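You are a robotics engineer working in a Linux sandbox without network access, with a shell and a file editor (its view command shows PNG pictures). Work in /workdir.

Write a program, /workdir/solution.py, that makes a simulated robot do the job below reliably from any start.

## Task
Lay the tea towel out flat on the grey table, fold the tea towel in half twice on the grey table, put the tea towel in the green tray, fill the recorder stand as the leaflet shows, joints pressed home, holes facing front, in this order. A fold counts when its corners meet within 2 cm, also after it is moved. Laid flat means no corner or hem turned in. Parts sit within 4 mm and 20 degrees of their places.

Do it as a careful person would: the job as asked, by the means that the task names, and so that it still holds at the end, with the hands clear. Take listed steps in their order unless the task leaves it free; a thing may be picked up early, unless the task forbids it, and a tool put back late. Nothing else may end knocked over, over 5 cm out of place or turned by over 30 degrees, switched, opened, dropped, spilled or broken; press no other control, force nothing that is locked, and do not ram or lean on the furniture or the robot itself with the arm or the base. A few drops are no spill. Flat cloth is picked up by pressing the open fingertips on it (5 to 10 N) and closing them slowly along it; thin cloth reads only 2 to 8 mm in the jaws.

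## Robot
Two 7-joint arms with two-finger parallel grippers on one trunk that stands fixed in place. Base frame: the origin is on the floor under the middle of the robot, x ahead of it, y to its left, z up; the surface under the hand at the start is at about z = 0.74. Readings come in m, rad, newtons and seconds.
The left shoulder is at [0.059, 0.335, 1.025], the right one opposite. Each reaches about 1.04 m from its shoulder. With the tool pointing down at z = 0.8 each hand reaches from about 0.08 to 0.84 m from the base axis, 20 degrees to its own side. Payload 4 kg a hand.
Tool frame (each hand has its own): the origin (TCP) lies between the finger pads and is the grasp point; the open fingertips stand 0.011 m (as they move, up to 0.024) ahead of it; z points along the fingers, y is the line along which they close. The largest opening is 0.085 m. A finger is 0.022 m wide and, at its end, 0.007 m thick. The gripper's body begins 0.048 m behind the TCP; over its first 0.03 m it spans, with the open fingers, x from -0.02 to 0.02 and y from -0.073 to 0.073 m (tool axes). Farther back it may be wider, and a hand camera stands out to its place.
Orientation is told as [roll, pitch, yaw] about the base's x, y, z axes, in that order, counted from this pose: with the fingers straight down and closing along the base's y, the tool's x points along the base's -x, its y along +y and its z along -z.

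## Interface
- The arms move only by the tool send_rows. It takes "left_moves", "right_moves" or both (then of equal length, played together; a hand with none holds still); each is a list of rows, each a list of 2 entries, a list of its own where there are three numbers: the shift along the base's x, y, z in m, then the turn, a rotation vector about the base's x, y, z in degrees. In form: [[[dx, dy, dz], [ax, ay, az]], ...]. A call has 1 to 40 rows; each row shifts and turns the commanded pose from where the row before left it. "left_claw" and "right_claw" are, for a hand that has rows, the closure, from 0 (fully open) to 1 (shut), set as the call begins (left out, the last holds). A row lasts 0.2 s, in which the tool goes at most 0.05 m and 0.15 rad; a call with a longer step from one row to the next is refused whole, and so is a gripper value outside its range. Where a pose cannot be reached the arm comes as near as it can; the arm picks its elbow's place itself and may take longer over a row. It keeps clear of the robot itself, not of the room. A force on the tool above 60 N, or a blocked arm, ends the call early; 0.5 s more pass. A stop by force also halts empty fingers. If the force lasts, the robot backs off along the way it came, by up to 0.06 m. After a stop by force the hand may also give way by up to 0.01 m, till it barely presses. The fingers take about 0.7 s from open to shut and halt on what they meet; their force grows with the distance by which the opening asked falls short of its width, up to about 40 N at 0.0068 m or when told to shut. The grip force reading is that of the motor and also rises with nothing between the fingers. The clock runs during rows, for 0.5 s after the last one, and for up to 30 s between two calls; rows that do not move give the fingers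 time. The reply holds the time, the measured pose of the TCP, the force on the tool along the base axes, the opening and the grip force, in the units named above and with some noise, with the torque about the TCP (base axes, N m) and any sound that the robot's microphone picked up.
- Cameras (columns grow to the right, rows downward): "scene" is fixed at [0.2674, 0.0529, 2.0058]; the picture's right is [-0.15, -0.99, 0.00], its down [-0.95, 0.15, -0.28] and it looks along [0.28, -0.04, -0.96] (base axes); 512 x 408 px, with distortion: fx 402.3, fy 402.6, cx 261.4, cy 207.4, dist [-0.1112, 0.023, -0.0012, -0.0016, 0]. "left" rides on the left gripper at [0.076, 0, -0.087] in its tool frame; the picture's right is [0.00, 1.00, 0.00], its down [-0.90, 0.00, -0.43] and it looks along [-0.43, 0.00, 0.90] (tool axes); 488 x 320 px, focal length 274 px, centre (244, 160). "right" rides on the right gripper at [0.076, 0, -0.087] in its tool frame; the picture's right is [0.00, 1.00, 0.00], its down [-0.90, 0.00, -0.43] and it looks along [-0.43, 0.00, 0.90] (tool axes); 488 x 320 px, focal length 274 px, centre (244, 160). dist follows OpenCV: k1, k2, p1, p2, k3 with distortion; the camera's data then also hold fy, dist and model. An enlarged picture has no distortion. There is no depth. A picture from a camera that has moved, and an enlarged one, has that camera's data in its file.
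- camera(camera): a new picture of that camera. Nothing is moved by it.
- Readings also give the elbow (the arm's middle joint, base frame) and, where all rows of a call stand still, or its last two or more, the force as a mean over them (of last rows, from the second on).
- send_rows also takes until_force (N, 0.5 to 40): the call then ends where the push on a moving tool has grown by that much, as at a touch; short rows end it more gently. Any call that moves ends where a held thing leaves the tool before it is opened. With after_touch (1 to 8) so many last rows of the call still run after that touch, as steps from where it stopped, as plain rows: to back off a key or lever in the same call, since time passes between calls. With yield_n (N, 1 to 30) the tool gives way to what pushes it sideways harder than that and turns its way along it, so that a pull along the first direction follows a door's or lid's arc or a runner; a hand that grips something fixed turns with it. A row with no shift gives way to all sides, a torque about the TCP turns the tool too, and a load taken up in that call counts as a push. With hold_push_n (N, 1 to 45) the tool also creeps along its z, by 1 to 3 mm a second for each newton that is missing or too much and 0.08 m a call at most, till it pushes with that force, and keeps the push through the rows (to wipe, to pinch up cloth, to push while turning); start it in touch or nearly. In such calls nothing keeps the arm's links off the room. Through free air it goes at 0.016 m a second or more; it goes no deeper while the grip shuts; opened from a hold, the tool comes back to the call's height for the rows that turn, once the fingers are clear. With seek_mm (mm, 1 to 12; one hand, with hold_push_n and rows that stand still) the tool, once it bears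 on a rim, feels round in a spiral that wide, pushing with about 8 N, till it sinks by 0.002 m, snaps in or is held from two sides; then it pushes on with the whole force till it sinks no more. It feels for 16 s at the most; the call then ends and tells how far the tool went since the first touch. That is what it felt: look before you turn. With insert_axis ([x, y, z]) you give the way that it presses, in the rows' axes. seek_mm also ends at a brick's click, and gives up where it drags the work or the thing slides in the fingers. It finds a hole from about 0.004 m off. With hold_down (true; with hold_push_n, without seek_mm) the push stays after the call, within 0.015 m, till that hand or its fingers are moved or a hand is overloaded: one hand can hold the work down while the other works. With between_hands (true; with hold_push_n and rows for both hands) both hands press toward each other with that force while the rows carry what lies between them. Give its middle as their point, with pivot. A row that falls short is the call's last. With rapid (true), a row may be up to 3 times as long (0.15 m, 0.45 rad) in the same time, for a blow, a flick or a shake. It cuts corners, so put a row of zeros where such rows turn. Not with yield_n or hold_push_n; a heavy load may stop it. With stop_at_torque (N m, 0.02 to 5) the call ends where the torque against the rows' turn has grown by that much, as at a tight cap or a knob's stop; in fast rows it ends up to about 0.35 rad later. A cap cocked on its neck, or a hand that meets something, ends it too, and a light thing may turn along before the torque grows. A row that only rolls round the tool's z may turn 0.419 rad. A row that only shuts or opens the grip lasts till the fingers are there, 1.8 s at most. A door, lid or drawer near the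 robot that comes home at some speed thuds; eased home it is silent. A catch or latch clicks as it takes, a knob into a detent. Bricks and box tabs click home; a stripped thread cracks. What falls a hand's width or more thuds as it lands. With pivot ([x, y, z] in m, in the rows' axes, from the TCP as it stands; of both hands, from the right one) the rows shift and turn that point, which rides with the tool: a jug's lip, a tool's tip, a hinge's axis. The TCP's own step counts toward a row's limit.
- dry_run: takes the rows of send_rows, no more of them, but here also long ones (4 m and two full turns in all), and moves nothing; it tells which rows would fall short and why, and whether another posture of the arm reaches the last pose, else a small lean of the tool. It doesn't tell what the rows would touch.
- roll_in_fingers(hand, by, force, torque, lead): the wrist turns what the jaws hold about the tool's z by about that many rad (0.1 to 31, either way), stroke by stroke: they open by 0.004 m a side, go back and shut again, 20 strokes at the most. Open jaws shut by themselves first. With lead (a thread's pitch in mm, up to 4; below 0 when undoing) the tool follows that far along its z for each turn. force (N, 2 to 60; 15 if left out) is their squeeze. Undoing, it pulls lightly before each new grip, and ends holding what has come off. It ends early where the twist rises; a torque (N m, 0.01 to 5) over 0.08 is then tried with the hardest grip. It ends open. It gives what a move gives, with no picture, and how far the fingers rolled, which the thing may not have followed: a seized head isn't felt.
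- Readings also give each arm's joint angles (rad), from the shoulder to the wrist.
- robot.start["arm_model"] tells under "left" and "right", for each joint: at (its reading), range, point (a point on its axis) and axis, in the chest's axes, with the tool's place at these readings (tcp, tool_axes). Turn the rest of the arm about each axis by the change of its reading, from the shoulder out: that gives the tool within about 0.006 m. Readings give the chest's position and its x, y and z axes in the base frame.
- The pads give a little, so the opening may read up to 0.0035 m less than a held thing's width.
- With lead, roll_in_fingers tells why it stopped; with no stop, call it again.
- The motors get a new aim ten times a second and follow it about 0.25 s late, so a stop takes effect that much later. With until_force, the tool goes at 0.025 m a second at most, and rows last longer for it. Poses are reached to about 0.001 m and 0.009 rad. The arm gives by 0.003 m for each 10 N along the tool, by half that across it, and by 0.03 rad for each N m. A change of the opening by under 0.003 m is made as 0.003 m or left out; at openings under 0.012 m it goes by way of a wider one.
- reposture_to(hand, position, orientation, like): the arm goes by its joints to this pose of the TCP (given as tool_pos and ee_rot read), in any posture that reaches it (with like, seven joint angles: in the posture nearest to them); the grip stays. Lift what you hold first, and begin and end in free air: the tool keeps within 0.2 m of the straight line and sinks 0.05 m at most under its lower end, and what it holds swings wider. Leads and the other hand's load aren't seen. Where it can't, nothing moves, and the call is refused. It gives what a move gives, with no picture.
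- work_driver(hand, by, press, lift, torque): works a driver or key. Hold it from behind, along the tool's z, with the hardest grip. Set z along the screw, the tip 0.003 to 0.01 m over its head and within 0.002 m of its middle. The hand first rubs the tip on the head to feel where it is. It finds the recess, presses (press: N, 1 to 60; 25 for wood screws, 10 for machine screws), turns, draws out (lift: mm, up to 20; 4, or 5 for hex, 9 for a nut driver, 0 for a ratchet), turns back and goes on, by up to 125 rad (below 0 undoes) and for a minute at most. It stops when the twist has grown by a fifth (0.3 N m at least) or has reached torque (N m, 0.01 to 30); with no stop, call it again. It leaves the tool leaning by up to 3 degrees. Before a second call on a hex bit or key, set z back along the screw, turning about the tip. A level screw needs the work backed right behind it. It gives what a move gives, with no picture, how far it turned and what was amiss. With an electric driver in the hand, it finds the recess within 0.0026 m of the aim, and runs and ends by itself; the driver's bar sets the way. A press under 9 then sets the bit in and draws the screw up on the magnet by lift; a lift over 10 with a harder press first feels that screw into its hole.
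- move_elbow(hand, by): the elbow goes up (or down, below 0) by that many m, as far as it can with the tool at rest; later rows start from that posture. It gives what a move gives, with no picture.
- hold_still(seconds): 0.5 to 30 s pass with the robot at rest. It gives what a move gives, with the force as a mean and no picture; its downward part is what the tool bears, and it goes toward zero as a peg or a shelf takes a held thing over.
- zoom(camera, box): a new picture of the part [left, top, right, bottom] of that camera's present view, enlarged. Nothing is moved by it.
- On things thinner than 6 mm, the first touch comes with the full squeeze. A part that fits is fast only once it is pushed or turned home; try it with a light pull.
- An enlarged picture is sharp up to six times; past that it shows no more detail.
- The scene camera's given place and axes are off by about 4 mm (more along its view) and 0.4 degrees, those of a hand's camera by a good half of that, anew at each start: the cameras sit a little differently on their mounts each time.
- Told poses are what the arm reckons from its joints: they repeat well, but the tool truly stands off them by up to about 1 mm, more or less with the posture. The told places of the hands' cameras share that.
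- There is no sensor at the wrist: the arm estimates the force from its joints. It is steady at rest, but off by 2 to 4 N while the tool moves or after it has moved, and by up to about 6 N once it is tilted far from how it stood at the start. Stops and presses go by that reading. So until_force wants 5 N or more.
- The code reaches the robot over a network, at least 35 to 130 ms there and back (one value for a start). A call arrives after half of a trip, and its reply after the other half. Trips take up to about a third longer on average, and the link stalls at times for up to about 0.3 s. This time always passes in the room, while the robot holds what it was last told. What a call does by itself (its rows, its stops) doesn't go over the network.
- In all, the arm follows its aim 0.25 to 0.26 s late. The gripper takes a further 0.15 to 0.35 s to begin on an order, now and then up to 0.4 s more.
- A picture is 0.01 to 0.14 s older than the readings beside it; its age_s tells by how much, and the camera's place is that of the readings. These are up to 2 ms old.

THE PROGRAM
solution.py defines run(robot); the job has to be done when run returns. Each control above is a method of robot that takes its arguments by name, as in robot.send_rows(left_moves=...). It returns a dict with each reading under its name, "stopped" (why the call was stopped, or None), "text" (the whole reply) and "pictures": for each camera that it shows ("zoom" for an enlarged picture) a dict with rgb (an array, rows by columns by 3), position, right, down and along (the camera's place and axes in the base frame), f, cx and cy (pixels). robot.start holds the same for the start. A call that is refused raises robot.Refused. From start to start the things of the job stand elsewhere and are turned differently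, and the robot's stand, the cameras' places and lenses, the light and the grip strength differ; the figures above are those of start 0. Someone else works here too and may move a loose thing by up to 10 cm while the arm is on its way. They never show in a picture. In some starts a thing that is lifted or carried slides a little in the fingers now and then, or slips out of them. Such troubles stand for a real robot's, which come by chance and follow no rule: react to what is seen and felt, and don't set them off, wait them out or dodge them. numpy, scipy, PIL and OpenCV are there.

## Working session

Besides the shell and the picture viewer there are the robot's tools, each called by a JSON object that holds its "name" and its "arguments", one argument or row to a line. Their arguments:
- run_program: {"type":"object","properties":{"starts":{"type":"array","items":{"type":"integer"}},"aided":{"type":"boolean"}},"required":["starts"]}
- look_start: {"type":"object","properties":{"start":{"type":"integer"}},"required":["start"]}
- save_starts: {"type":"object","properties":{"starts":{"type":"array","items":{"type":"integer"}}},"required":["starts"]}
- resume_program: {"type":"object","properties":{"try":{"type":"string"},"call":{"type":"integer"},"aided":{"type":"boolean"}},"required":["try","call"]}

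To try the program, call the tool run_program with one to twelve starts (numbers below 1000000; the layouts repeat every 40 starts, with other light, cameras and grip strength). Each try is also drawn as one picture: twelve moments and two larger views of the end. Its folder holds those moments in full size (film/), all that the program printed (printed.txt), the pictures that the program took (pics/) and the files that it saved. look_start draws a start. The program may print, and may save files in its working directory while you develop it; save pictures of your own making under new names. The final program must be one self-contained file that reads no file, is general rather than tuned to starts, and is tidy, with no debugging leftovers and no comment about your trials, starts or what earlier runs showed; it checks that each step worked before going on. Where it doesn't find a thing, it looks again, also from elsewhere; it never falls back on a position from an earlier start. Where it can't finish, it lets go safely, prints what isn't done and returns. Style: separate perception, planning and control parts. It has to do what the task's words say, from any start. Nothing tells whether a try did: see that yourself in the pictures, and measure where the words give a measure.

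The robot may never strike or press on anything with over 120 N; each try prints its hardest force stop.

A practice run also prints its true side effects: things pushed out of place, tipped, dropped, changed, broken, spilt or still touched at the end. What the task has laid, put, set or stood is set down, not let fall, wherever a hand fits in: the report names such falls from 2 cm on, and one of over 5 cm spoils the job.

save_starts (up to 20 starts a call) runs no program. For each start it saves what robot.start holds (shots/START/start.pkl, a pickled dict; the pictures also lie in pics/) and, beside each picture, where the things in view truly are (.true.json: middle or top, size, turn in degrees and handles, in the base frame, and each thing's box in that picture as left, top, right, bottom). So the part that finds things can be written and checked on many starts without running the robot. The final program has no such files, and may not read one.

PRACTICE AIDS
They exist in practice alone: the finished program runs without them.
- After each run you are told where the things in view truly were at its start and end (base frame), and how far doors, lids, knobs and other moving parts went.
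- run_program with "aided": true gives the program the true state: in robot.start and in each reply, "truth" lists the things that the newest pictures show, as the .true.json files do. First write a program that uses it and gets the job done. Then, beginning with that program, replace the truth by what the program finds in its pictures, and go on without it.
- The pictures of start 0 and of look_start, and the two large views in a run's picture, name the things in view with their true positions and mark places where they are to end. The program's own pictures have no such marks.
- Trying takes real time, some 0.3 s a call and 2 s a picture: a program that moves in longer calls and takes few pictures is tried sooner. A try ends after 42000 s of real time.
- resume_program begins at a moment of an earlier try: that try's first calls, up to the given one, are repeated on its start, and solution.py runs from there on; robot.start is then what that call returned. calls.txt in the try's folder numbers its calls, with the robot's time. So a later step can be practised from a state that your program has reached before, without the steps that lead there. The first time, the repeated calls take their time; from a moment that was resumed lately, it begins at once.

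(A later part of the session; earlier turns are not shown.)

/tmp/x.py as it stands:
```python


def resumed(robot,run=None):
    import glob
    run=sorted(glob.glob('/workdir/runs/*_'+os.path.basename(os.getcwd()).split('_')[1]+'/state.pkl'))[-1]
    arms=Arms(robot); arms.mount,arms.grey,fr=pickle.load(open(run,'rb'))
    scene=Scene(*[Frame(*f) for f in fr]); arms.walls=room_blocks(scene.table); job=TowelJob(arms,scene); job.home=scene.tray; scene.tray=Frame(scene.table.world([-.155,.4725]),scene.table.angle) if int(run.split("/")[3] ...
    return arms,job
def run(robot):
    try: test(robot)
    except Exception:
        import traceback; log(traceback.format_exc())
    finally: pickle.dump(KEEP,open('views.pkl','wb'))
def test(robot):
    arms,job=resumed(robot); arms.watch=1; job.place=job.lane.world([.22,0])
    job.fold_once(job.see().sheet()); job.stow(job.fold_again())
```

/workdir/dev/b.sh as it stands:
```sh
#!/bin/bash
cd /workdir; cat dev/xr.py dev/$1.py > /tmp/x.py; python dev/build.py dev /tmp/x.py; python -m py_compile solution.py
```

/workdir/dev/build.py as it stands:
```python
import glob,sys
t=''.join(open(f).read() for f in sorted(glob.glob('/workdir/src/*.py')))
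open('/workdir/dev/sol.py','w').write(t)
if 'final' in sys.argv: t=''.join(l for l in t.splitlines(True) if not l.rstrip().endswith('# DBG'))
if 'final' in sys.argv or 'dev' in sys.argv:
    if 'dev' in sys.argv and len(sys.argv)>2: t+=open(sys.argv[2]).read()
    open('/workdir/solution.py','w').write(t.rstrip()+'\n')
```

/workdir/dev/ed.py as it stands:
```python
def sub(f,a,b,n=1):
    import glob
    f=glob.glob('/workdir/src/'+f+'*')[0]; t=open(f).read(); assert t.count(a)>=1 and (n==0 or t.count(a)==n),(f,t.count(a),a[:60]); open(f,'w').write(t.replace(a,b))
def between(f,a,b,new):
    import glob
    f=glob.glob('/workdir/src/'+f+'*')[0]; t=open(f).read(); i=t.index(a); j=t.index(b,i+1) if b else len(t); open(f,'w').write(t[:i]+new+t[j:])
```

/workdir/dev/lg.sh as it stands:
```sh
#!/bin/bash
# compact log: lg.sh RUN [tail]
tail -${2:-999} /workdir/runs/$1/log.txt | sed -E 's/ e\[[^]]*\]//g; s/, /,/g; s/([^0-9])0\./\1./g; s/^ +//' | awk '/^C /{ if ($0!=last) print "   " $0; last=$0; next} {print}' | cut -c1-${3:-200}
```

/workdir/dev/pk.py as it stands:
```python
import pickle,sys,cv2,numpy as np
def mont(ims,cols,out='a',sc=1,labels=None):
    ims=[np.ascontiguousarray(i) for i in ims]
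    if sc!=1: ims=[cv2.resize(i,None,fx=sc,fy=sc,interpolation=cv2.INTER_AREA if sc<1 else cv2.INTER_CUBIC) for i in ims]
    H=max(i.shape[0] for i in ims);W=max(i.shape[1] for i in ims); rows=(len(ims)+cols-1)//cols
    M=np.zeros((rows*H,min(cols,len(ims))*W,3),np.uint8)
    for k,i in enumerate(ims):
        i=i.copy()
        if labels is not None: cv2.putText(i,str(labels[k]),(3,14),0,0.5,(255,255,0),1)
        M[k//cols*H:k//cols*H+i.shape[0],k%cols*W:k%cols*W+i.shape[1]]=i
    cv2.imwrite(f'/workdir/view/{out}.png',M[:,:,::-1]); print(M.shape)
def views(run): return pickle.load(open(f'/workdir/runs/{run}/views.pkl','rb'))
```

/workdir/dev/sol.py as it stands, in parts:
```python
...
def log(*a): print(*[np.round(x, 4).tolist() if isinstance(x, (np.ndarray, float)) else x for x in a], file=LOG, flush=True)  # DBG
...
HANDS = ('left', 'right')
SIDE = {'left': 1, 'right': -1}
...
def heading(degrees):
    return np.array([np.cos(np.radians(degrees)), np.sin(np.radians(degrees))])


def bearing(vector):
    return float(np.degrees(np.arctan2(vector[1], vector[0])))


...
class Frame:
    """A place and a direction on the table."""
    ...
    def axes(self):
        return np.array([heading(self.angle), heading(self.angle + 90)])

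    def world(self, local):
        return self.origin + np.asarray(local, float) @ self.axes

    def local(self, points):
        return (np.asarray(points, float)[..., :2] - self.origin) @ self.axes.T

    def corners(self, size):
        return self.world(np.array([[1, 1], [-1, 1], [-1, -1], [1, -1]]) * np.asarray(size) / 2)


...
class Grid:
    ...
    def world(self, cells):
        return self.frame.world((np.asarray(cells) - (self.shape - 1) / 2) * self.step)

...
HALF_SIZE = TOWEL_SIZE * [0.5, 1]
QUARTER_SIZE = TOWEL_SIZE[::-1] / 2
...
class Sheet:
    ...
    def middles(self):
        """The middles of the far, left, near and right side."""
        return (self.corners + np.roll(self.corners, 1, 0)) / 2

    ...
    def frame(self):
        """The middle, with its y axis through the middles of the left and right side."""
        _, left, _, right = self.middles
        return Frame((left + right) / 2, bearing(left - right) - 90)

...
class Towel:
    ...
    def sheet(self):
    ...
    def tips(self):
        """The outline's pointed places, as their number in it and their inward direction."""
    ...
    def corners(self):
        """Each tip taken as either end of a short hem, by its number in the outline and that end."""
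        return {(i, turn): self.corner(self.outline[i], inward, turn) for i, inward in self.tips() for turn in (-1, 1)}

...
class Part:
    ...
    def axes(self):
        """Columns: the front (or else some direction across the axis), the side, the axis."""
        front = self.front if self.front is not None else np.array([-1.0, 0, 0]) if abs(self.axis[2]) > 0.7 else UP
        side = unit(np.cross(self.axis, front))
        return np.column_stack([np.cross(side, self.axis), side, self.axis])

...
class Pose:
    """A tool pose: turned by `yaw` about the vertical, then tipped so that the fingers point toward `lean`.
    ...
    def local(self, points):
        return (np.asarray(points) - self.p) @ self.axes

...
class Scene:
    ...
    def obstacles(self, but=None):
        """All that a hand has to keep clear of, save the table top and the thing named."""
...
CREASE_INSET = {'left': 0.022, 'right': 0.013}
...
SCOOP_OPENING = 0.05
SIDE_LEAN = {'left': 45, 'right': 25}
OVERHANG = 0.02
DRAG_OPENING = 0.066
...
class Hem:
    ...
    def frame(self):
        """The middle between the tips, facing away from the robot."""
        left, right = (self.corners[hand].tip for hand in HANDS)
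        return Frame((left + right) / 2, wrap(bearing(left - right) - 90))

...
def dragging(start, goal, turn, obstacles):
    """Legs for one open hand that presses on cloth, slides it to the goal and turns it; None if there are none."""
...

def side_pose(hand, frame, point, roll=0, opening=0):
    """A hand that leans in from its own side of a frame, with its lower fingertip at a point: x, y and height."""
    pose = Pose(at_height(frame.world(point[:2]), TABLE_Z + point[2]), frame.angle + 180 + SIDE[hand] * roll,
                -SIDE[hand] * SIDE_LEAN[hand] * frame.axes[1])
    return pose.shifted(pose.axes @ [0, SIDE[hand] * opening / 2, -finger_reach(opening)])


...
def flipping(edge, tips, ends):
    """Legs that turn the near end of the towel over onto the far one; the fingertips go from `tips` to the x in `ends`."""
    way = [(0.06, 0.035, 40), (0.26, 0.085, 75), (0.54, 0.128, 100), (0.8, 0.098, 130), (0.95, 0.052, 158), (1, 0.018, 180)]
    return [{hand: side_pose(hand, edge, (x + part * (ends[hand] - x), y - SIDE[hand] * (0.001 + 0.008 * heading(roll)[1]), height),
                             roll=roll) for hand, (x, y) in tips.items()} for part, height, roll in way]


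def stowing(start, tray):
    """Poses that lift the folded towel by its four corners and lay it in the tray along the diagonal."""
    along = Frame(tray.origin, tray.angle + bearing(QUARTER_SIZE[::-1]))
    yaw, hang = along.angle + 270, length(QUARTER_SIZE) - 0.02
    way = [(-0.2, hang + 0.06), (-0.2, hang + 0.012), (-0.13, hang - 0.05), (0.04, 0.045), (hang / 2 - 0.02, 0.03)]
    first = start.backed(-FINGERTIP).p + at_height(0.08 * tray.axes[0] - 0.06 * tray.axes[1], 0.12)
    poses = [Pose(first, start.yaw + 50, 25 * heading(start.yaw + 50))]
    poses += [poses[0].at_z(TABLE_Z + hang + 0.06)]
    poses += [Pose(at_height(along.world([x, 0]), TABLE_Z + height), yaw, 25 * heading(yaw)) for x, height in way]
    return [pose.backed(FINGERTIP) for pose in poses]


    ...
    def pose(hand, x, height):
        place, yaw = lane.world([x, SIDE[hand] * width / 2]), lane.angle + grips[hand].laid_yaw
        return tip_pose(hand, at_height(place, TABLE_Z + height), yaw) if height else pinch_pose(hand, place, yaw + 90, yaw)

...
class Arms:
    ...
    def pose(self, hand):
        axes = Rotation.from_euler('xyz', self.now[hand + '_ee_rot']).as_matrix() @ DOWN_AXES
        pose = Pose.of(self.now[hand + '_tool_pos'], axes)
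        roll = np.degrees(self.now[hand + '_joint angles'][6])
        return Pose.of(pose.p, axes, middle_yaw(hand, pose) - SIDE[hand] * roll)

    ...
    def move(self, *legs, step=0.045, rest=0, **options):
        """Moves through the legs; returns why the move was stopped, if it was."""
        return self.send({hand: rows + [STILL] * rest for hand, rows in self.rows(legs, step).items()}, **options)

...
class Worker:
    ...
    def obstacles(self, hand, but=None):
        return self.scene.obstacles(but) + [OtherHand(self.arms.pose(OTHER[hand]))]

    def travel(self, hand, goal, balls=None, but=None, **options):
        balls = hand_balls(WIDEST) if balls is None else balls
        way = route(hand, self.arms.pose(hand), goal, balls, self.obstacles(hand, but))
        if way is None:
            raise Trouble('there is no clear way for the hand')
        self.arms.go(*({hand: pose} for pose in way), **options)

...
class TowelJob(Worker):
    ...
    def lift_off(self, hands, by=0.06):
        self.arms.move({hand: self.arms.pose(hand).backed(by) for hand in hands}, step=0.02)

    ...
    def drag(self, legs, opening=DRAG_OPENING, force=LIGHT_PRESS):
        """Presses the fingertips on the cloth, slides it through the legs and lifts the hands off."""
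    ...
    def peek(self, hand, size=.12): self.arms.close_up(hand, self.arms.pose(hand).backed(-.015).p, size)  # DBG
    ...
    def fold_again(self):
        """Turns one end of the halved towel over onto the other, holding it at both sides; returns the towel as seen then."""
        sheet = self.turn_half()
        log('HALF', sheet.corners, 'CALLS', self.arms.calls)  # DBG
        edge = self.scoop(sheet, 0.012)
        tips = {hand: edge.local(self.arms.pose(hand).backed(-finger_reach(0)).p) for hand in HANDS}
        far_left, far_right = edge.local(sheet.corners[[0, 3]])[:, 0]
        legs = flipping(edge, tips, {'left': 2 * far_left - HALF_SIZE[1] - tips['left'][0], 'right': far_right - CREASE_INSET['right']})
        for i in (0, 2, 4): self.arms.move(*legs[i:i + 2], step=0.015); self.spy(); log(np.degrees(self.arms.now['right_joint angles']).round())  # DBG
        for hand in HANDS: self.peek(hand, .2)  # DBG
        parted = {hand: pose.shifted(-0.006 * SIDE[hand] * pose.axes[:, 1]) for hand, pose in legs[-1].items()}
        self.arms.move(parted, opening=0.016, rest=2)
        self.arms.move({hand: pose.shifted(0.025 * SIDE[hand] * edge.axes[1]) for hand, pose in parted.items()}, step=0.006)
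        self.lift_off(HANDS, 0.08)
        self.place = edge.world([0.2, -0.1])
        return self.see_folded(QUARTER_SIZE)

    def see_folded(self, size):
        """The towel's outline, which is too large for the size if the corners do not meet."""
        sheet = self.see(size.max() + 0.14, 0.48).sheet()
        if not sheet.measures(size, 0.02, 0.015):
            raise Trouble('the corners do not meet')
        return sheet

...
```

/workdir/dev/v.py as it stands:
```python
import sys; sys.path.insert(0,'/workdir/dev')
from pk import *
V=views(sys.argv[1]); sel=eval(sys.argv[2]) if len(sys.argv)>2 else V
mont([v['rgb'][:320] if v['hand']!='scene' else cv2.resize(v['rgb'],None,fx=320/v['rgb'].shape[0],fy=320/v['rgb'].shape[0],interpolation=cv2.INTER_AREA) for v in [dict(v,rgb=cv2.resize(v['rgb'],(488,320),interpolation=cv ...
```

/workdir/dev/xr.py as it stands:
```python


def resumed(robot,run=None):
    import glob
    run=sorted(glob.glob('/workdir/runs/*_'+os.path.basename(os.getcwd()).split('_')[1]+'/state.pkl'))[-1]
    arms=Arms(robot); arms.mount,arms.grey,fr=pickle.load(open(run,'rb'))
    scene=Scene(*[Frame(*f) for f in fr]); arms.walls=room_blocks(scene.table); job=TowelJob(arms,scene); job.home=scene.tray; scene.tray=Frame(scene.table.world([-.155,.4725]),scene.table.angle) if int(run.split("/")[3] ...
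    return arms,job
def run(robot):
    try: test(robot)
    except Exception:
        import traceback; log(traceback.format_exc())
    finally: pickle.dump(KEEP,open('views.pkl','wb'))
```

```bash
cd /workdir && dev/lg.sh 077_start9 | cut -c1-200 | tail -n +14; python dev/v.py 077_start9 'V[1:]' 5 0.64
```

```text
#9 t231 l<[.5122,.2685,.7655] y268 l0@-2> F[-.9,1.2,15.4] g.0115 r<[.5012,.0158,.7653] y267 l1@42> F[-.6,.3,15.7] g.0107 16  
   C [[333,298,1],[324,8,1],[678,-10,1],[693,285,3],.761]
#10 t232 l<[.5105,.2687,.7658] y268 l0@-47> F[1.3,.6,3.7] g.0111 r<[.4994,.0138,.7654] y267 l0@53> F[.5,1.6,4.5] g.0105  
   C [[332,298,1],[324,8,1],[676,-10,1],[691,285,3],.761]
#11 t238 l<[.5101,.2684,.7657] y268 l0@-2> F[.6,.9,3.4] g.0023 r<[.4995,.0131,.7654] y267 l0@42> F[-.4,1.4,4.4] g.0027  
   C [[334,298,1],[324,7,1],[674,-10,1],[689,285,2],.759]
#14 t239 l<[.5099,.2681,.7856] y268 l0@-36> F[1.7,-1.0,-2.6] g.0023 r<[.4987,.0122,.783] y267 l0@0> F[-.1,-1.0,-3.2] g.0027  
   C [[335,297,1],[323,9,1],[672,-10,1],[688,284,3],.777]
#15 t244 l<[.2697,.2876,.9674] y266 l0@162> F[1.6,-.1,-1.9] g.0023 r<[.2514,.0362,.9676] y266 l0@-4> F[1.0,1.7,.1] g.0027  
   C [[249,309,24],[236,24,25],[245,18,24],[263,310,22],.959]
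#16 t245 l<[.2696,.2876,.9673] y266 l0@154> F[1.6,-.2,-1.9] g.0023 r<[.2522,.036,.9672] y266 l0@-4> F[1.1,1.6,.0] g.0027  
   C [[261,309,23],[252,23,24],[260,17,24],[275,310,21],.959]
#17 t252 l<[.5117,.2714,.7925] y266 l0@-49> F[-1.5,.6,-2.2] g.0023 r<[.4935,.0198,.7922] y266 l0@0> F[-.5,.1,-.8] g.0027  
   C [[341,307,4],[322,18,3],[321,15,1],[340,309,1],.784]
#18 t253 l<[.5116,.2713,.7925] y266 l0@-49> F[-2.0,.9,-2.4] g.0397  
#19 t254 l<[.5107,.2714,.853] y266 l0@-43> F[-.2,.5,-1.9] g.0397  
#20 t256 r<[.5003,.0191,.772] y266 l0@0> F[.3,-.1,.2] g.0027  
   C [[341,307,4],[322,18,3],[321,15,1],[340,309,1],.763]
#21 t257 l<[.4367,.2623,.8299] y266 l0@131> F[-.2,.5,-.8] g.0655  
   C [[341,307,4],[322,18,3],[321,15,1],[340,309,1],.764]
#22 t258 l<[.4373,.2628,.7609] y266 l0@137> F[1.0,-1.3,.0] g.0655  
#23 t259 l<[.4377,.2625,.759] y266 l0@86> F[-.6,.1,8.9] g.0664 8  
#24 t266 l<[.5178,.1811,.759] y176 l1@23> F[.9,.8,6.6] g.0664 r<[.2716,.118,.771] y176 l0@86> F[2.4,.3,-.6] g.0027  
   C [[560,278,4],[271,292,-3],[267,291,-7],[562,280,1],.763]
#25 t267 l<[.5156,.1797,.815] y176 l0@-4> F[.7,2.2,.2] g.0655  
   C [[559,277,4],[271,292,-4],[267,292,-8],[562,279,1],.763]
#26 t272 l<[.4115,.2379,1.0484] y270 l10@90> F[1.1,.0,-2.1] g.0853  
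HALF [[.5654,.2782],[.2691,.2959],[.2582,.104],[.5497,.0839]] CALLS 27
#28 t278 l<[.2744,.3109,.8229] y176 l45@-94> F[.8,1.2,-1.7] g.0504  
#29 t281 l<[.2704,.283,.7498] y176 l45@-94> F[2.1,.9,-2.1] g.0504  
#31 t284 l<[.2835,.281,.7827] y176 l45@-94> F[-.3,2.0,-1.6] g.0504  
   C [[559,277,4],[283,282,32],[285,284,29],[562,279,1],.772]
#33 t286 l<[.2847,.2875,.7776] y176 l45@-94> F[1.8,.0,-1.8] g.0353  
   C [[559,277,4],[285,282,32],[287,284,29],[562,279,1],.772]
#34 t287 l<[.2852,.2933,.7738] y176 l45@-94> F[-.2,1.2,-2.2] g.0204  
   C [[559,277,4],[283,281,32],[285,283,28],[562,279,1],.772]
#35 t288 l<[.2847,.2973,.7702] y176 l45@-94> F[.4,-.4,-1.4] g.0105  
   C [[559,277,4],[280,287,25],[281,288,23],[562,279,1],.765]
#36 t289 l<[.2859,.3008,.7668] y176 l45@-94> F[1.3,-.4,-1.1] g.0027  
   C [[559,277,4],[279,293,19],[280,293,18],[562,279,1],.763]
#38 t293 l<[.3547,.2872,.8436] y251 l45@-94> F[.6,-.2,-1.2] g.0027 r<[.3406,.112,.848] y102 l25@87> F[-.4,.0,.8] g.0027  
   C [[556,278,4],[353,276,99],[352,274,99],[558,280,1],.843]
[50.0,32.0,2.0,111.0,-45.0,23.0,-87.0]
#41 t296 l<[.5005,.2815,.8542] y307 l45@-93> F[2.5,1.5,-1.2] g.0027 r<[.4851,.102,.8596] y47 l25@86> F[-.9,.0,-.3] g.0027  
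   C [[555,278,4],[503,271,108],[505,268,110],[557,280,1],.854]
[48.0,42.0,21.0,90.0,-50.0,45.0,-133.0]
#44 t298 l<[.5536,.2825,.7767] y356 l45@-93> F[-.3,.8,-.9] g.0027 r<[.5365,.0917,.7806] y-3 l25@87> F[.0,-.4,.2] g.0027  
   C [[555,278,4],[556,275,29],[562,273,28],[557,280,1],.772]
[46.0,54.0,26.0,84.0,-62.0,47.0,-171.0]
#49 t300 l<[.5542,.28,.7796] y356 l45@-94> F[-1.3,1.5,-2.4] g.016 r<[.5376,.0979,.7839] y-3 l25@87> F[-.6,-.7,-.6] g.016  
   C [[555,278,3],[558,272,28],[562,271,30],[558,280,1],.771]
#50 t301 l<[.5552,.3049,.7796] y357 l45@-93> F[1.4,1.7,-.7] g.016 r<[.5363,.0731,.783] y-3 l25@86> F[1.2,1.0,-.2] g.016  
   C [[555,278,3],[565,278,4],[566,278,5],[558,280,1],.762]
#51 t303 l<[.5586,.361,.8369] y357 l45@-93> F[1.4,.1,-1.1] g.016 r<[.5345,.039,.8554] y-4 l25@86> F[-.6,.1,1.0] g.016  
#52 t305 r<[.5337,.0386,1.0409] y-3 l25@86> F[.3,.4,-.8] g.016  
SHORT {'right': <[.42,-.37,1.1] y180 l0@0>} ['right hand out of reach,approached as far as the arm can: row 5 (row 5: joint 7 at its end (1 is at the shoulder); short by .018 m and .0 rad)']
Traceback (most recent call last):
File "solution.py",line 2402,in run
try: test(robot)
~~~~^^^^^^^
File "solution.py",line 2408,in test
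job.fold_once(job.see().sheet()); job.stow(job.fold_again())
~~~~~~~~~~~~~~^^
File "solution.py",line 2062,in fold_again
return self.see_folded(QUARTER_SIZE)
~~~~~~~~~~~~~~~^^^^^^^^^^^^^^
File "solution.py",line 2066,in see_folded
sheet = self.see(size.max() + .14,.48).sheet()
~~~~~~~~^^^^^^^^^^^^^^^^^^^^^^^^^
File "solution.py",line 1814,in see
self.withdraw_right()
~~~~~~~~~~~~~~~~~~~^^
File "solution.py",line 1810,in withdraw_right
self.travel('right',STANDBY)
~~~~~~~~~~~^^^^^^^^^^^^^^^^^^
File "solution.py",line 1751,in travel
self.arms.go(*({hand: pose} for pose in way),**options)
~~~~~~~~~~~~^^^^^^^^^^^^^^^^^^^^^^^^^^^^^^^^^^^^^^^^^^^^
File "solution.py",line 1659,in go
raise Trouble('a hand did not get where it was sent')
<run_path>.Trouble: a hand did not get where it was sent

(615, 1560, 3)
```

View /workdir/view/a.png

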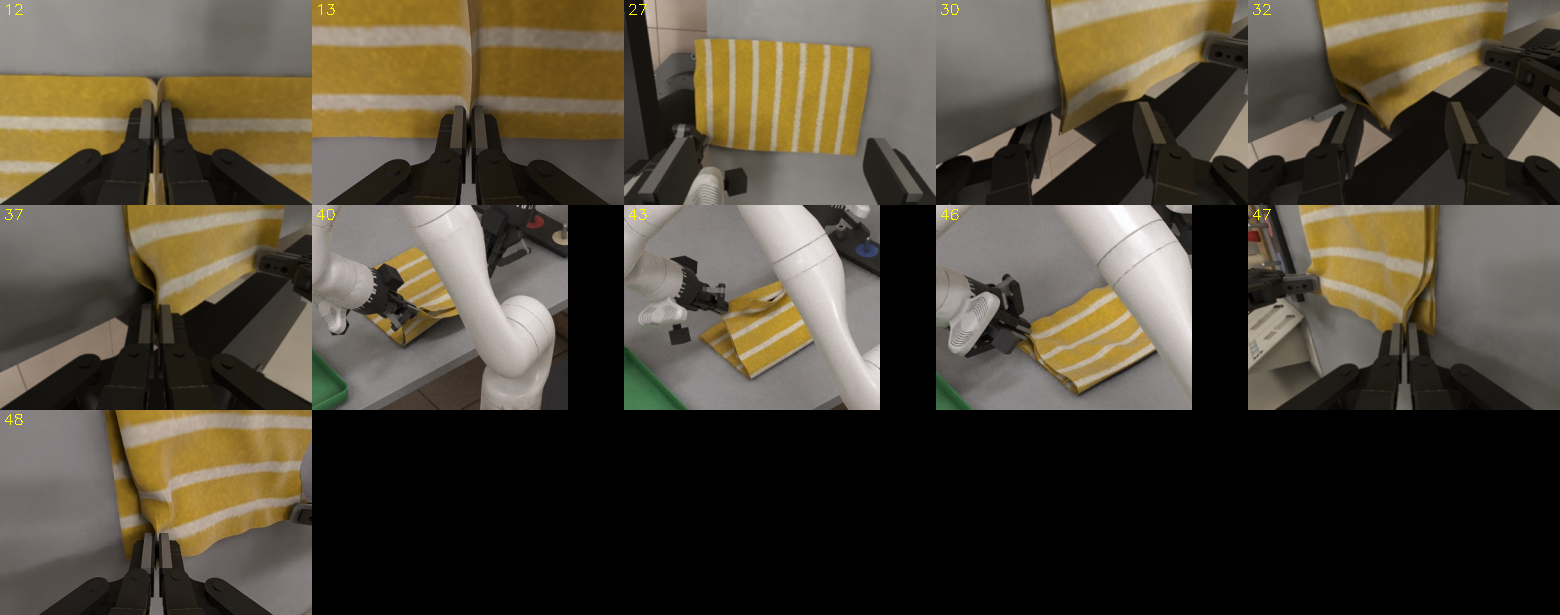

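```bash
cd /workdir
cat > /tmp/e.py <<'E'
import sys; sys.path.insert(0,'/workdir/dev')
from ed import *
sub('60',"""SIDE_LEAN = {'left': 45, 'right': 25}
""","""SCOOP_LEAN = 45
""")
sub('60','point, roll=0, opening=0):','point, roll=0, lean=SCOOP_LEAN, opening=0):')
sub('60','-SIDE[hand] * SIDE_LEAN[hand] * frame.axes[1])','-SIDE[hand] * lean * frame.axes[1])')
between('60','    way = [(0.06, 0.035, 40)','def stowing','''    way = [(0.07, 0.035, 40, 5), (0.28, 0.083, 75, 18), (0.54, 0.126, 100, 26), (0.8, 0.098, 130, 32), (0.95, 0.052, 158, 37),
           (1, 0.018, 176, 40)]
    return [{hand: side_pose(hand, edge, (x + part * (ends[hand] - x), y - SIDE[hand] * (0.001 + 0.008 * heading(roll)[1]), height),
                             roll, SCOOP_LEAN if hand == 'left' else lean) for hand, (x, y) in tips.items()}
            for part, height, roll, lean in way]


''')
sub('80','''        far_left, far_right = edge.local(sheet.corners[[0, 3]])[:, 0]
        legs = flipping(edge, tips, {'left': 2 * far_left - HALF_SIZE[1] - tips['left'][0], 'right': far_right - CREASE_INSET['right']})
''','''        far_left, near_left, _, far_right = edge.local(sheet.corners)[:, 0]
        legs = flipping(edge, tips, {'left': far_left - 0.007 - (tips['left'][0] - near_left),
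                                     'right': far_right - 0.005 - CREASE_INSET['right']})
''')
sub('80','''        self.lift_off(HANDS, 0.08)
''','''        self.lift_off(HANDS, 0.08)
        self.arms.move({hand: Pose(self.arms.pose(hand).p, 180 + 90 * SIDE[hand]) for hand in HANDS})
''')
E
python /tmp/e.py && python dev/build.py && cd dev && python t18.py | cut -d'|' -f1,3 | sed 's/rl 0 vp1 | r//' | paste - - - | cut -c1-190; cd ..; dev/b.sh x4
```

```text
 0 e0.39 y0.22  j7: 25 j3 36 arm 0.024 hand 0.028 	 1 e0.40 y0.22  j7: 28 j3 36 arm 0.102 hand 0.101 	 2 e0.32 y0.22  j4: 33 j3 39 arm 0.142 hand 0.103 
 3 e0.30 y0.22  j4: 34 j3 40 arm 0.100 hand 0.051 	 4 e0.30 y0.22  j7: 31 j3 37 arm 0.134 hand 0.079 	 5 e0.42 y0.22  j7: 29 j3 36 arm 0.120 hand 0.041 
 6 e0.25 y0.29  j7: 28 j3 38 arm 0.187 hand 0.028 	 7 e0.40 y0.22  j7: 34 j3 37 arm 0.083 hand 0.046 	 8 e0.39 y0.22  j7: 23 j3 36 arm 0.141 hand 0.060 
 9 e0.28 y0.22  j7: 38 j3 39 arm 0.161 hand 0.060 	10 e0.36 y0.23  j7: 35 j3 38 arm 0.123 hand 0.106 	11 e0.32 y0.22  j7: 28 j3 36 arm 0.108 hand 0.032 
12 e0.33 y0.24  j7: 31 j3 37 arm 0.147 hand 0.091 	13 e0.27 y0.29  j4: 34 j3 41 arm 0.172 hand 0.053 	14 e0.38 y0.22  j7: 30 j3 37 arm 0.122 hand 0.043 
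15 e0.32 y0.23  j7: 34 j3 38 arm 0.135 hand 0.079 	17 e0.44 y0.22  j7: 22 j3 35 arm 0.093 hand 0.071 	18 e0.33 y0.22  j4: 29 j3 40 arm 0.124 hand 0.110 
19 e0.33 y0.22  j4: 25 j3 41 arm 0.158 hand 0.043 	20 e0.26 y0.32  j7: 36 j3 39 arm 0.190 hand 0.040 	21 e0.33 y0.22  j4: 36 j3 39 arm 0.132 hand 0.064 
22 e0.26 y0.25  j7: 36 j3 38 arm 0.132 hand 0.039 	23 e0.40 y0.22  j7: 21 j3 35 arm 0.145 hand 0.043 	24 e0.30 y0.32  j7: 30 j3 39 arm 0.178 hand 0.072 
25 e0.23 y0.28  j7: 27 j3 36 arm 0.177 hand 0.020 	26 e0.34 y0.28  j7: 32 j3 37 arm 0.189 hand 0.115 	28 e0.35 y0.22  j7: 26 j3 36 arm 0.121 hand 0.075 
29 e0.32 y0.22  j7: 33 j3 38 arm 0.040 hand 0.043 	30 e0.45 y0.22  j7: 10 j3 32 arm 0.087 hand 0.070 	31 e0.31 y0.32  j4: 36 j3 40 arm 0.202 hand 0.090 
32 e0.42 y0.22  j7: 28 j3 36 arm 0.089 hand 0.062 	33 e0.26 y0.22  j7: 29 j3 37 arm 0.116 hand 0.048 	34 e0.36 y0.22  j7: 28 j3 37 arm 0.054 hand 0.057 
35 e0.41 y0.22  j4: 34 j3 38 arm 0.075 hand 0.058 	36 e0.27 y0.30  j7: 29 j3 38 arm 0.191 hand 0.049 	37 e0.44 y0.22  j7: 12 j3 32 arm 0.121 hand 0.040 
38 e0.35 y0.22  j7: 28 j3 37 arm 0.110 hand 0.093 	39 e0.34 y0.22  j7: 29 j3 37 arm 0.125 hand 0.061 	[0.0477, 0.0019, 0.0019, 0.0118, 0.0118, 0.005] [0.0284, 0.0761, 0.1192, 0.0911, 0.0463,
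```

{"name": "resume_program", "arguments": {
  "try": "073_start9",
  "call": 100,
  "aided": true
}}

```text
start 9: the program ran to its end; ended at 394 s after 101 calls; force stops 0; side effects: none; picture: runs/078_start9/film.png
truly, at the start (base frame, m): tea towel middle [0.536, 0.098, 0.762], its own corners [[0.444, 0.037, 0.75], [0.486, 0.097, 0.741], [0.679, 0.073, 0.741], [0.475, 0.19, 0.741]], 24% lying open; grey table top [0.594, 0.045, 0.74], turned -94.0 degrees; towel tray top [0.505, 0.41, 0.744], turned -123.0 degrees; recorder stand middle [0.486, -0.129, 0.765], turned -83.0 degrees; cleaning rod middle [0.602, -0.411, 0.855], turned -91.0 degrees; cream foot joint middle [0.409, -0.345, 0.781], turned -91.0 degrees; red foot joint middle [0.352, -0.394, 0.781], turned 139.0 degrees; blue foot joint middle [0.345, -0.344, 0.781], turned -91.0 degrees; cream middle joint middle [0.471, -0.415, 0.835], turned -91.0 degrees; cream head joint middle [0.537, -0.348, 0.811], turned -91.0 degrees; red middle joint middle [0.535, -0.416, 0.835], turned -91.0 degrees; red head joint middle [0.473, -0.347, 0.811], turned -91.0 degrees; blue middle joint middle [0.601, -0.35, 0.835], turned -91.0 degrees; blue head joint middle [0.407, -0.413, 0.811], turned -91.0 degrees; drying board middle [0.472, -0.381, 0.759], turned -91.0 degrees; leaflet middle [0.762, -0.326, 0.873], turned -90.0 degrees
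truly, at the end (base frame, m): tea towel middle [0.473, 0.555, 0.755], its own corners [[0.574, 0.603, 0.761], [0.58, 0.614, 0.747], [0.584, 0.617, 0.746], [0.559, 0.599, 0.762]], 21% lying open; grey table top [0.594, 0.045, 0.74], turned -94.0 degrees; towel tray top [0.472, 0.533, 0.744], turned -94.0 degrees; recorder stand middle [0.486, -0.129, 0.765], turned -83.0 degrees; cream foot joint middle [0.409, -0.345, 0.781], turned -91.0 degrees; red foot joint middle [0.352, -0.394, 0.781], turned 139.0 degrees; blue foot joint middle [0.345, -0.344, 0.781], turned -91.0 degrees; cream middle joint middle [0.471, -0.415, 0.835], turned -91.0 degrees; cream head joint middle [0.537, -0.348, 0.811], turned -91.0 degrees; red middle joint middle [0.535, -0.416, 0.835], turned -91.0 degrees; red head joint middle [0.473, -0.347, 0.811], turned -91.0 degrees; blue head joint middle [0.407, -0.413, 0.811], turned -91.0 degrees; drying board middle [0.472, -0.381, 0.759], turned -91.0 degrees; green tray middle [0.472, 0.533, 0.755], turned -94.0 degrees; leaflet middle [0.762, -0.326, 0.873], turned -90.0 degrees
```

```bash
cd /workdir; dev/lg.sh 078_start9 | cut -c1-200 | sed -n '/#44/,$p'; python dev/v.py 078_start9 'V[12:]' 5 0.64
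```

```text
#44 t298 l<[.5441,.2825,.7759] y353 l45@-93> F[.0,1.2,-.4] g.0027 r<[.5308,.0867,.777] y-0 l40@86> F[1.1,-.7,-.7] g.0027  
   C [[556,277,4],[546,274,28],[552,272,28],[558,279,1],.77]
[35.0,54.0,16.0,95.0,-84.0,46.0,-138.0]
#49 t299 l<[.543,.2778,.7797] y352 l45@-94> F[.1,1.7,-.4] g.016 r<[.5317,.0908,.7813] y1 l40@87> F[.9,-1.5,-1.7] g.016  
   C [[556,277,4],[545,270,31],[550,268,32],[558,279,1],.772]
#50 t301 l<[.5448,.3034,.7794] y352 l45@-94> F[1.5,.2,-.8] g.0155 r<[.5298,.0652,.7806] y0 l40@86> F[1.5,1.2,.0] g.016  
   C [[556,277,3],[556,279,4],[557,277,5],[558,279,1],.76]
#51 t302 l<[.548,.3602,.8369] y352 l45@-94> F[2.0,-.9,-2.5] g.0155 r<[.5262,.0142,.8428] y0 l40@86> F[1.0,-.7,-1.2] g.016  
#52 t306 l<[.5485,.3604,.8365] y270 l0@-0> F[-1.0,1.3,.0] g.0155 r<[.5264,.0151,.8425] y90 l0@-158> F[-.2,-1.4,-.4] g.016  
#53 t311 r<[.4185,-.3708,1.0998] y180 l0@90> F[.2,.4,.4] g.016  
#54 t313 l<[.5492,.3605,1.0071] y270 l0@-117> F[.4,-.2,-1.1] g.0853  
elbow left .768 .384 .009 dev .0041 1.8
elbow left .393 .0 .019 dev .0042 2.4
#57 t322 l<[.4206,.1843,1.1101] y180 l25@1> F[-1.1,1.0,-.2] g.0853  
SEE area .0282 sides [.1962,.1426,.1965,.1417] fault .0036 skew .0018
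TRUE open .26 top .76 03 12 01 23 02 13 [3,2,2,4,2,3]
#59 t324 l<[.4438,.5346,1.1088] y180 l25@0> F[1.0,-.5,-2.2] g.0853  
tray Frame(origin=array([.47301697,.53429938]),angle=np.float64(-3.9382811015873758)) [.472,.533,.755]
#61 t330 l<[.4892,.1819,.8415] y137 l0@-167> F[.8,2.2,-1.1] g.0659  
#62 t331 l<[.4894,.1814,.7623] y137 l0@47> F[-.4,-.4,.0] g.0659  
   C [[556,277,3],[556,279,4],[557,277,5],[558,279,1],.758]
#63 t332 l<[.4897,.1813,.7602] y137 l0@13> F[-.3,-1.1,7.0] g.0664 6  
   C [[557,277,3],[556,279,4],[557,277,5],[558,279,1],.758]
#64 t336 l<[.3661,.2144,.7604] y223 l0@-2> F[2.0,.6,5.0] g.0668 6  
   C [[277,288,0],[274,287,3],[277,288,4],[276,290,-3],.757]
#65 t338 l<[.3638,.215,.8182] y223 l0@-8> F[.7,1.3,-.9] g.0659  
   C [[277,288,0],[274,287,2],[275,288,4],[276,290,-4],.756]
#66 t342 l<[.2992,.2177,1.1101] y180 l26@1> F[-.4,1.3,-.7] g.0853  
SEE area .0284 sides [.1413,.1955,.1436,.1988] fault .0042 skew .0042
TRUE open .25 top .756 03 12 01 23 02 13 [4,2,3,8,4,7]
QUARTER [[.1794,-.0046],[-.0161,-.0025],[-.0211,-.146],[.1778,-.1459]] CALLS 67
#68 t344 l<[.3113,.2323,1.0908] y180 l22@-14> F[-1.1,.0,-1.8] g.05  
elbow left .394 .0 .0087 dev .0085 2.7
#70 t348 l<[.3477,.2786,1.0343] y178 l25@-65> F[-.3,.0,-2.2] g.05  
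elbow left .757 .3785 .0468 dev .0015 2.1
elbow left .414 -.0 .0934 dev .0011 1.7
#73 t354 l<[.2724,.3065,.8237] y176 l45@-95> F[.9,.7,.0] g.05  
#74 t357 l<[.2715,.2789,.751] y176 l45@-94> F[1.8,1.2,-2.5] g.05  
#76 t359 l<[.2839,.2691,.7814] y176 l45@-94> F[.8,1.6,.8] g.05  
   C [[293,280,28],[291,278,35],[291,278,38],[292,275,21],.778]
#78 t360 l<[.2835,.2754,.7784] y176 l45@-94> F[2.3,1.6,-.8] g.0353  
   C [[287,279,29],[283,278,34],[282,278,37],[289,274,20],.777]
#79 t362 l<[.2845,.2819,.7738] y176 l45@-94> F[1.0,1.0,.0] g.0199  
   C [[285,279,28],[282,279,33],[281,278,36],[289,274,20],.776]
#80 t363 l<[.2843,.2853,.7698] y176 l45@-94> F[1.8,.4,-.4] g.0101  
   C [[284,281,25],[280,282,29],[280,282,31],[288,276,18],.771]
#81 t364 l<[.2843,.2891,.7669] y176 l45@-94> F[1.1,.9,-1.6] g.0036  
   C [[283,285,22],[280,287,24],[279,287,26],[288,279,15],.766]
#83 t369 l<[.3659,.2146,1.0434] y226 l25@-134> F[1.8,.0,-2.0] g.0036  
   C [[361,211,300],[362,211,302],[364,211,303],[363,214,288],1.043]
#86 t373 l<[.304,.42,1.0434] y298 l24@-62> F[1.4,.4,-2.2] g.0036  
   C [[307,413,300],[306,416,301],[306,418,303],[305,416,288],1.043]
elbow left .777 .3885 .0686 dev .0007 2.0
elbow left .452 -.0 .1057 dev .001 1.8
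#89 t378 l<[.2999,.4339,.9951] y303 l25@-58> F[.5,2.5,-.5] g.0036  
   C [[303,427,252],[302,430,253],[302,432,254],[301,430,240],.994]
#92 t380 l<[.359,.4718,.9336] y303 l25@-57> F[-.6,.3,-2.1] g.0036  
   C [[362,465,190],[361,468,192],[361,470,193],[360,468,178],.933]
#95 t385 l<[.5448,.5911,.7894] y303 l25@-57> F[-.3,.4,-.9] g.0036  
   C [[548,584,46],[547,587,47],[547,589,49],[546,587,34],.789]
#98 t386 l<[.5448,.5908,.7898] y303 l25@-57> F[-.4,.4,-1.1] g.0397  
   C [[565,588,41],[561,597,42],[561,600,43],[547,586,41],.786]
#99 t388 l<[.5302,.6123,.8445] y303 l25@-57> F[-.2,1.0,-1.3] g.0397  
   C [[574,603,21],[580,614,7],[584,617,6],[559,599,22],.787]
#100 t394 l<[.4087,.5358,1.1103] y180 l25@0> F[-.6,.2,.1] g.0853  
SEE area .0247 sides [.1373,.234,.1357,.1462] fault .0218 skew .0038
TRUE open .21 top .787 03 12 01 23 02 13 [15,5,18,34,22,29]
Traceback (most recent call last):
File "solution.py",line 2406,in run
try: test(robot)
~~~~^^^^^^^
File "solution.py",line 2412,in test
job.fold_once(job.see().sheet()); job.stow(job.fold_again())
~~~~~~~~^^^^^^^^^^^^^^^^^^
File "solution.py",line 2088,in stow
corners = self.see_folded(QUARTER_SIZE).corners
~~~~~~~~~~~~~~~^^^^^^^^^^^^^^
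File "solution.py",line 2072,in see_folded
raise Trouble('the corners do not meet')
<run_path>.Trouble: the corners do not meet

(615, 1560, 3)
```

View /workdir/view/a.png

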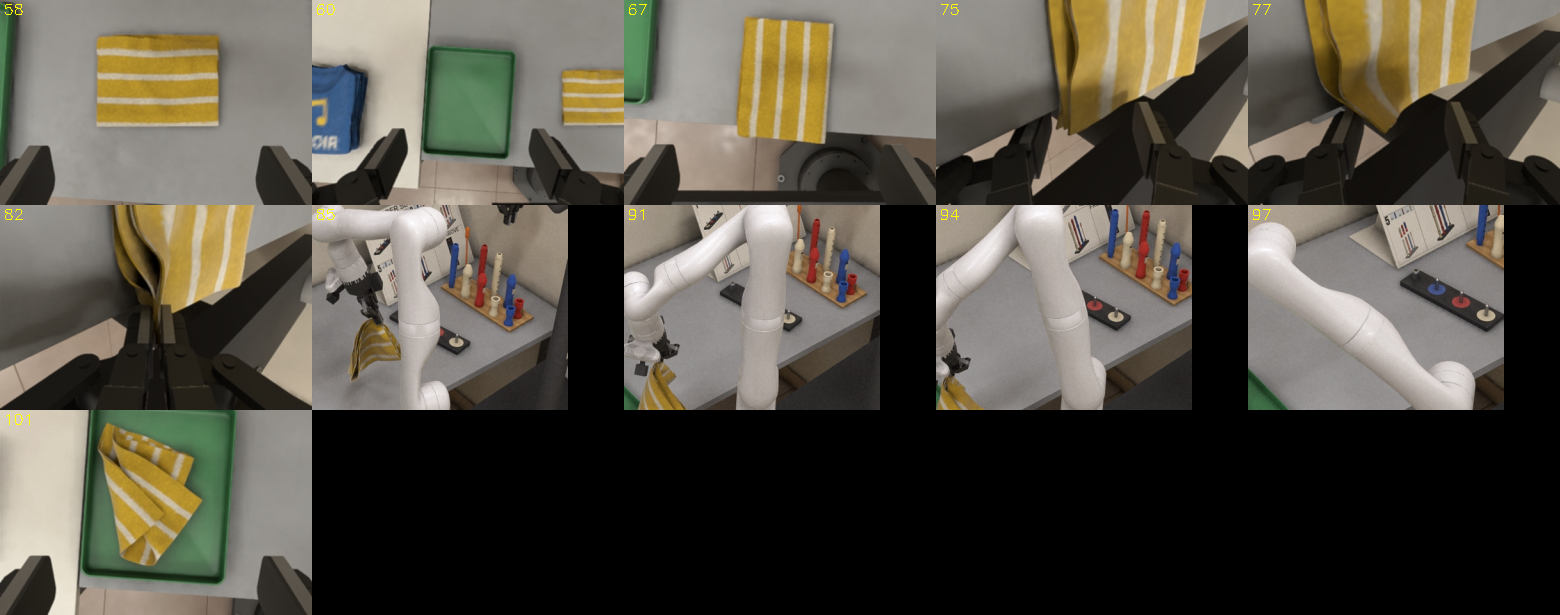

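```bash
cd /workdir && cp -r src dev/src_ctx10a
cat > dev/x4.py <<'E'
def test(robot):
    arms,job=resumed(robot); arms.watch=1; job.place=np.array([.49,.18]); tray=job.scene.tray
    job.drag(dragging(job.place, tray.world([0, -0.3]), -90, job.scene.obstacles()))
    sheet=job.see_folded(QUARTER_SIZE); log('CALLS',arms.calls)
    C=Frame(sheet.middles[1], bearing(sheet.corners[0]-sheet.corners[1])); w=.05
    P=lambda y,z,w=w,lean=45,F=C: {'left':side_pose('left',F,(0,y,z),lean=lean,opening=w)}
    job.travel('left',P(.014,.08)['left'],opening=w)
    arms.move(P(.014,.0045),step=.012); job.peek('left')
    for y,z in ((-.008,.0045),(-.018,.006),(-.028,.012)): arms.move(P(y,z),step=.004); job.peek('left')
    for o in (.035,.02,.01,0): arms.move(P(y,z,o),step=.003,opening=o)
    job.peek('left')
    for y,z,l in ((-.19,.046,45),(-.08,.046,45),(0,.042,40),(.05,.035,25),(.05,.02,20)): arms.move(P(y,z,0,l,tray),step=.01); job.peek('left',.25)
    arms.move(P(y,z,.025,l,tray),opening=.025,step=.004); arms.move(P(y+.025,z,.025,l,tray),step=.006); job.peek('left',.25)
    job.lift_off(['left']); job.place=tray.origin; job.see_folded(QUARTER_SIZE)
E
dev/b.sh x4; sed -n 157,160p runs/078_start9/calls.txt | cut -c1-100
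```

```text
157 321.6 s send_rows
158 321.7 s zoom
159 324.5 s send_rows
160 324.6 s camera
```

{"name": "resume_program", "arguments": {
  "try": "078_start9",
  "call": 158,
  "aided": true
}}

```text
start 9: the program ran to its end; ended at 382 s after 43 calls; force stops 0; side effects: none; picture: runs/079_start9/film.png
truly, at the start (base frame, m): tea towel middle [0.536, 0.098, 0.762], its own corners [[0.444, 0.037, 0.75], [0.486, 0.097, 0.741], [0.679, 0.073, 0.741], [0.475, 0.19, 0.741]], 24% lying open; grey table top [0.594, 0.045, 0.74], turned -94.0 degrees; towel tray top [0.505, 0.41, 0.744], turned -123.0 degrees; recorder stand middle [0.486, -0.129, 0.765], turned -83.0 degrees; cleaning rod middle [0.602, -0.411, 0.855], turned -91.0 degrees; cream foot joint middle [0.409, -0.345, 0.781], turned -91.0 degrees; red foot joint middle [0.352, -0.394, 0.781], turned 139.0 degrees; blue foot joint middle [0.345, -0.344, 0.781], turned -91.0 degrees; cream middle joint middle [0.471, -0.415, 0.835], turned -91.0 degrees; cream head joint middle [0.537, -0.348, 0.811], turned -91.0 degrees; red middle joint middle [0.535, -0.416, 0.835], turned -91.0 degrees; red head joint middle [0.473, -0.347, 0.811], turned -91.0 degrees; blue middle joint middle [0.601, -0.35, 0.835], turned -91.0 degrees; blue head joint middle [0.407, -0.413, 0.811], turned -91.0 degrees; drying board middle [0.472, -0.381, 0.759], turned -91.0 degrees; leaflet middle [0.762, -0.326, 0.873], turned -90.0 degrees
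truly, at the end (base frame, m): tea towel middle [0.476, 0.54, 0.75], its own corners [[0.562, 0.466, 0.747], [0.562, 0.47, 0.75], [0.566, 0.477, 0.75], [0.559, 0.446, 0.745]], 26% lying open; grey table top [0.594, 0.045, 0.74], turned -94.0 degrees; towel tray top [0.472, 0.533, 0.744], turned -94.0 degrees; recorder stand middle [0.486, -0.129, 0.765], turned -83.0 degrees; cream foot joint middle [0.409, -0.345, 0.781], turned -91.0 degrees; red foot joint middle [0.352, -0.394, 0.781], turned 139.0 degrees; blue foot joint middle [0.345, -0.344, 0.781], turned -91.0 degrees; cream middle joint middle [0.471, -0.415, 0.835], turned -91.0 degrees; cream head joint middle [0.537, -0.348, 0.811], turned -91.0 degrees; red middle joint middle [0.535, -0.416, 0.835], turned -91.0 degrees; red head joint middle [0.473, -0.347, 0.811], turned -91.0 degrees; blue head joint middle [0.407, -0.413, 0.811], turned -91.0 degrees; drying board middle [0.472, -0.381, 0.759], turned -91.0 degrees; green tray middle [0.472, 0.533, 0.755], turned -94.0 degrees; leaflet middle [0.762, -0.326, 0.873], turned -90.0 degrees
```

```bash
cd /workdir; dev/lg.sh 079_start9 | cut -c1-200 | sed -n '/SEE/,$p'; python dev/v.py 079_start9 'V[:]' 4 0.75
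```

```text
SEE area .0283 sides [.1431,.1975,.1413,.1962] fault .0034 skew .0019
TRUE open .26 top .755 03 12 01 23 02 13 [3,2,2,4,2,4]
CALLS 10
#11 t347 l<[.4557,.3157,.8534] y182 l45@-88> F[.6,-.9,-1.0] g.05  
#12 t349 l<[.4554,.3148,.7765] y182 l45@-88> F[1.0,.6,-.4] g.05  
#14 t352 l<[.4564,.2945,.7769] y182 l45@-88> F[1.5,2.0,-.4] g.05  
   C [[552,167,3],[555,168,4],[553,166,5],[555,165,1],.758]
#16 t353 l<[.4557,.2833,.7789] y182 l45@-88> F[.7,1.8,-1.7] g.05  
   C [[552,167,3],[555,168,4],[553,166,5],[555,165,1],.767]
#18 t354 l<[.4568,.2736,.7848] y182 l45@-88> F[.2,1.0,-.9] g.05  
   C [[552,167,3],[555,168,4],[553,167,5],[555,165,1],.775]
#20 t356 l<[.4564,.2816,.7809] y182 l45@-89> F[.5,.4,-.7] g.0353  
#21 t357 l<[.4564,.2862,.7771] y182 l45@-88> F[2.2,1.9,.1] g.0199  
#22 t358 l<[.4566,.2899,.7733] y182 l45@-88> F[1.8,.9,.5] g.0124  
   C [[552,167,3],[555,169,4],[553,167,5],[555,166,1],.769]
#23 t359 l<[.4556,.2939,.7692] y181 l45@-88> F[1.4,.7,-1.0] g.0101  
   C [[552,168,3],[555,169,4],[553,169,6],[555,166,1],.766]
#25 t361 l<[.462,.3618,.8039] y176 l45@-94> F[.3,.0,-.1] g.0101  
   C [[541,234,3],[543,235,4],[541,237,6],[543,232,1],.799]
#27 t364 l<[.4692,.4724,.8037] y176 l45@-94> F[.6,-.8,-.8] g.0101  
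   C [[551,343,3],[553,345,4],[553,348,6],[553,341,1],.803]
#29 t366 l<[.4762,.5485,.8016] y176 l40@-94> F[.5,1.0,-1.3] g.0101  
   C [[560,422,15],[560,425,15],[564,431,13],[559,418,31],.795]
#31 t368 l<[.4787,.5944,.7976] y176 l25@-94> F[-.6,.3,-1.2] g.0101  
   C [[562,467,7],[562,471,10],[566,478,10],[559,447,5],.788]
#33 t369 l<[.4781,.5919,.7836] y176 l20@-94> F[1.1,.9,-2.0] g.0101  
   C [[562,466,7],[562,470,10],[566,477,10],[559,447,5],.775]
#35 t370 l<[.4768,.5803,.7877] y176 l20@-94> F[1.4,1.5,-.8] g.0248  
   C [[562,466,7],[562,470,10],[566,477,10],[559,446,5],.783]
#36 t372 l<[.4794,.6055,.787] y176 l21@-94> F[-.4,.2,-2.3] g.0248  
   C [[562,466,7],[562,470,10],[567,477,10],[559,446,5],.774]
#38 t373 l<[.4808,.6269,.843] y176 l20@-94> F[1.0,.7,-2.1] g.0248  
   C [[562,466,7],[562,470,10],[566,477,10],[559,446,5],.774]
#39 t376 l<[.4815,.6265,1.1094] y176 l17@-78> F[1.3,1.4,-1.5] g.0853  
elbow left .768 .384 .0044 dev .0028 2.5
elbow left .387 .0 .003 dev .0033 1.7
#42 t382 l<[.4097,.5351,1.1092] y180 l25@0> F[-1.3,.3,.0] g.0853  
SEE area .031 sides [.1579,.2036,.1489,.1978] fault .0046 skew .0017
TRUE open .26 top .774 03 12 01 23 02 13 [20,8,4,32,12,24]
(960, 1464, 3)
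```

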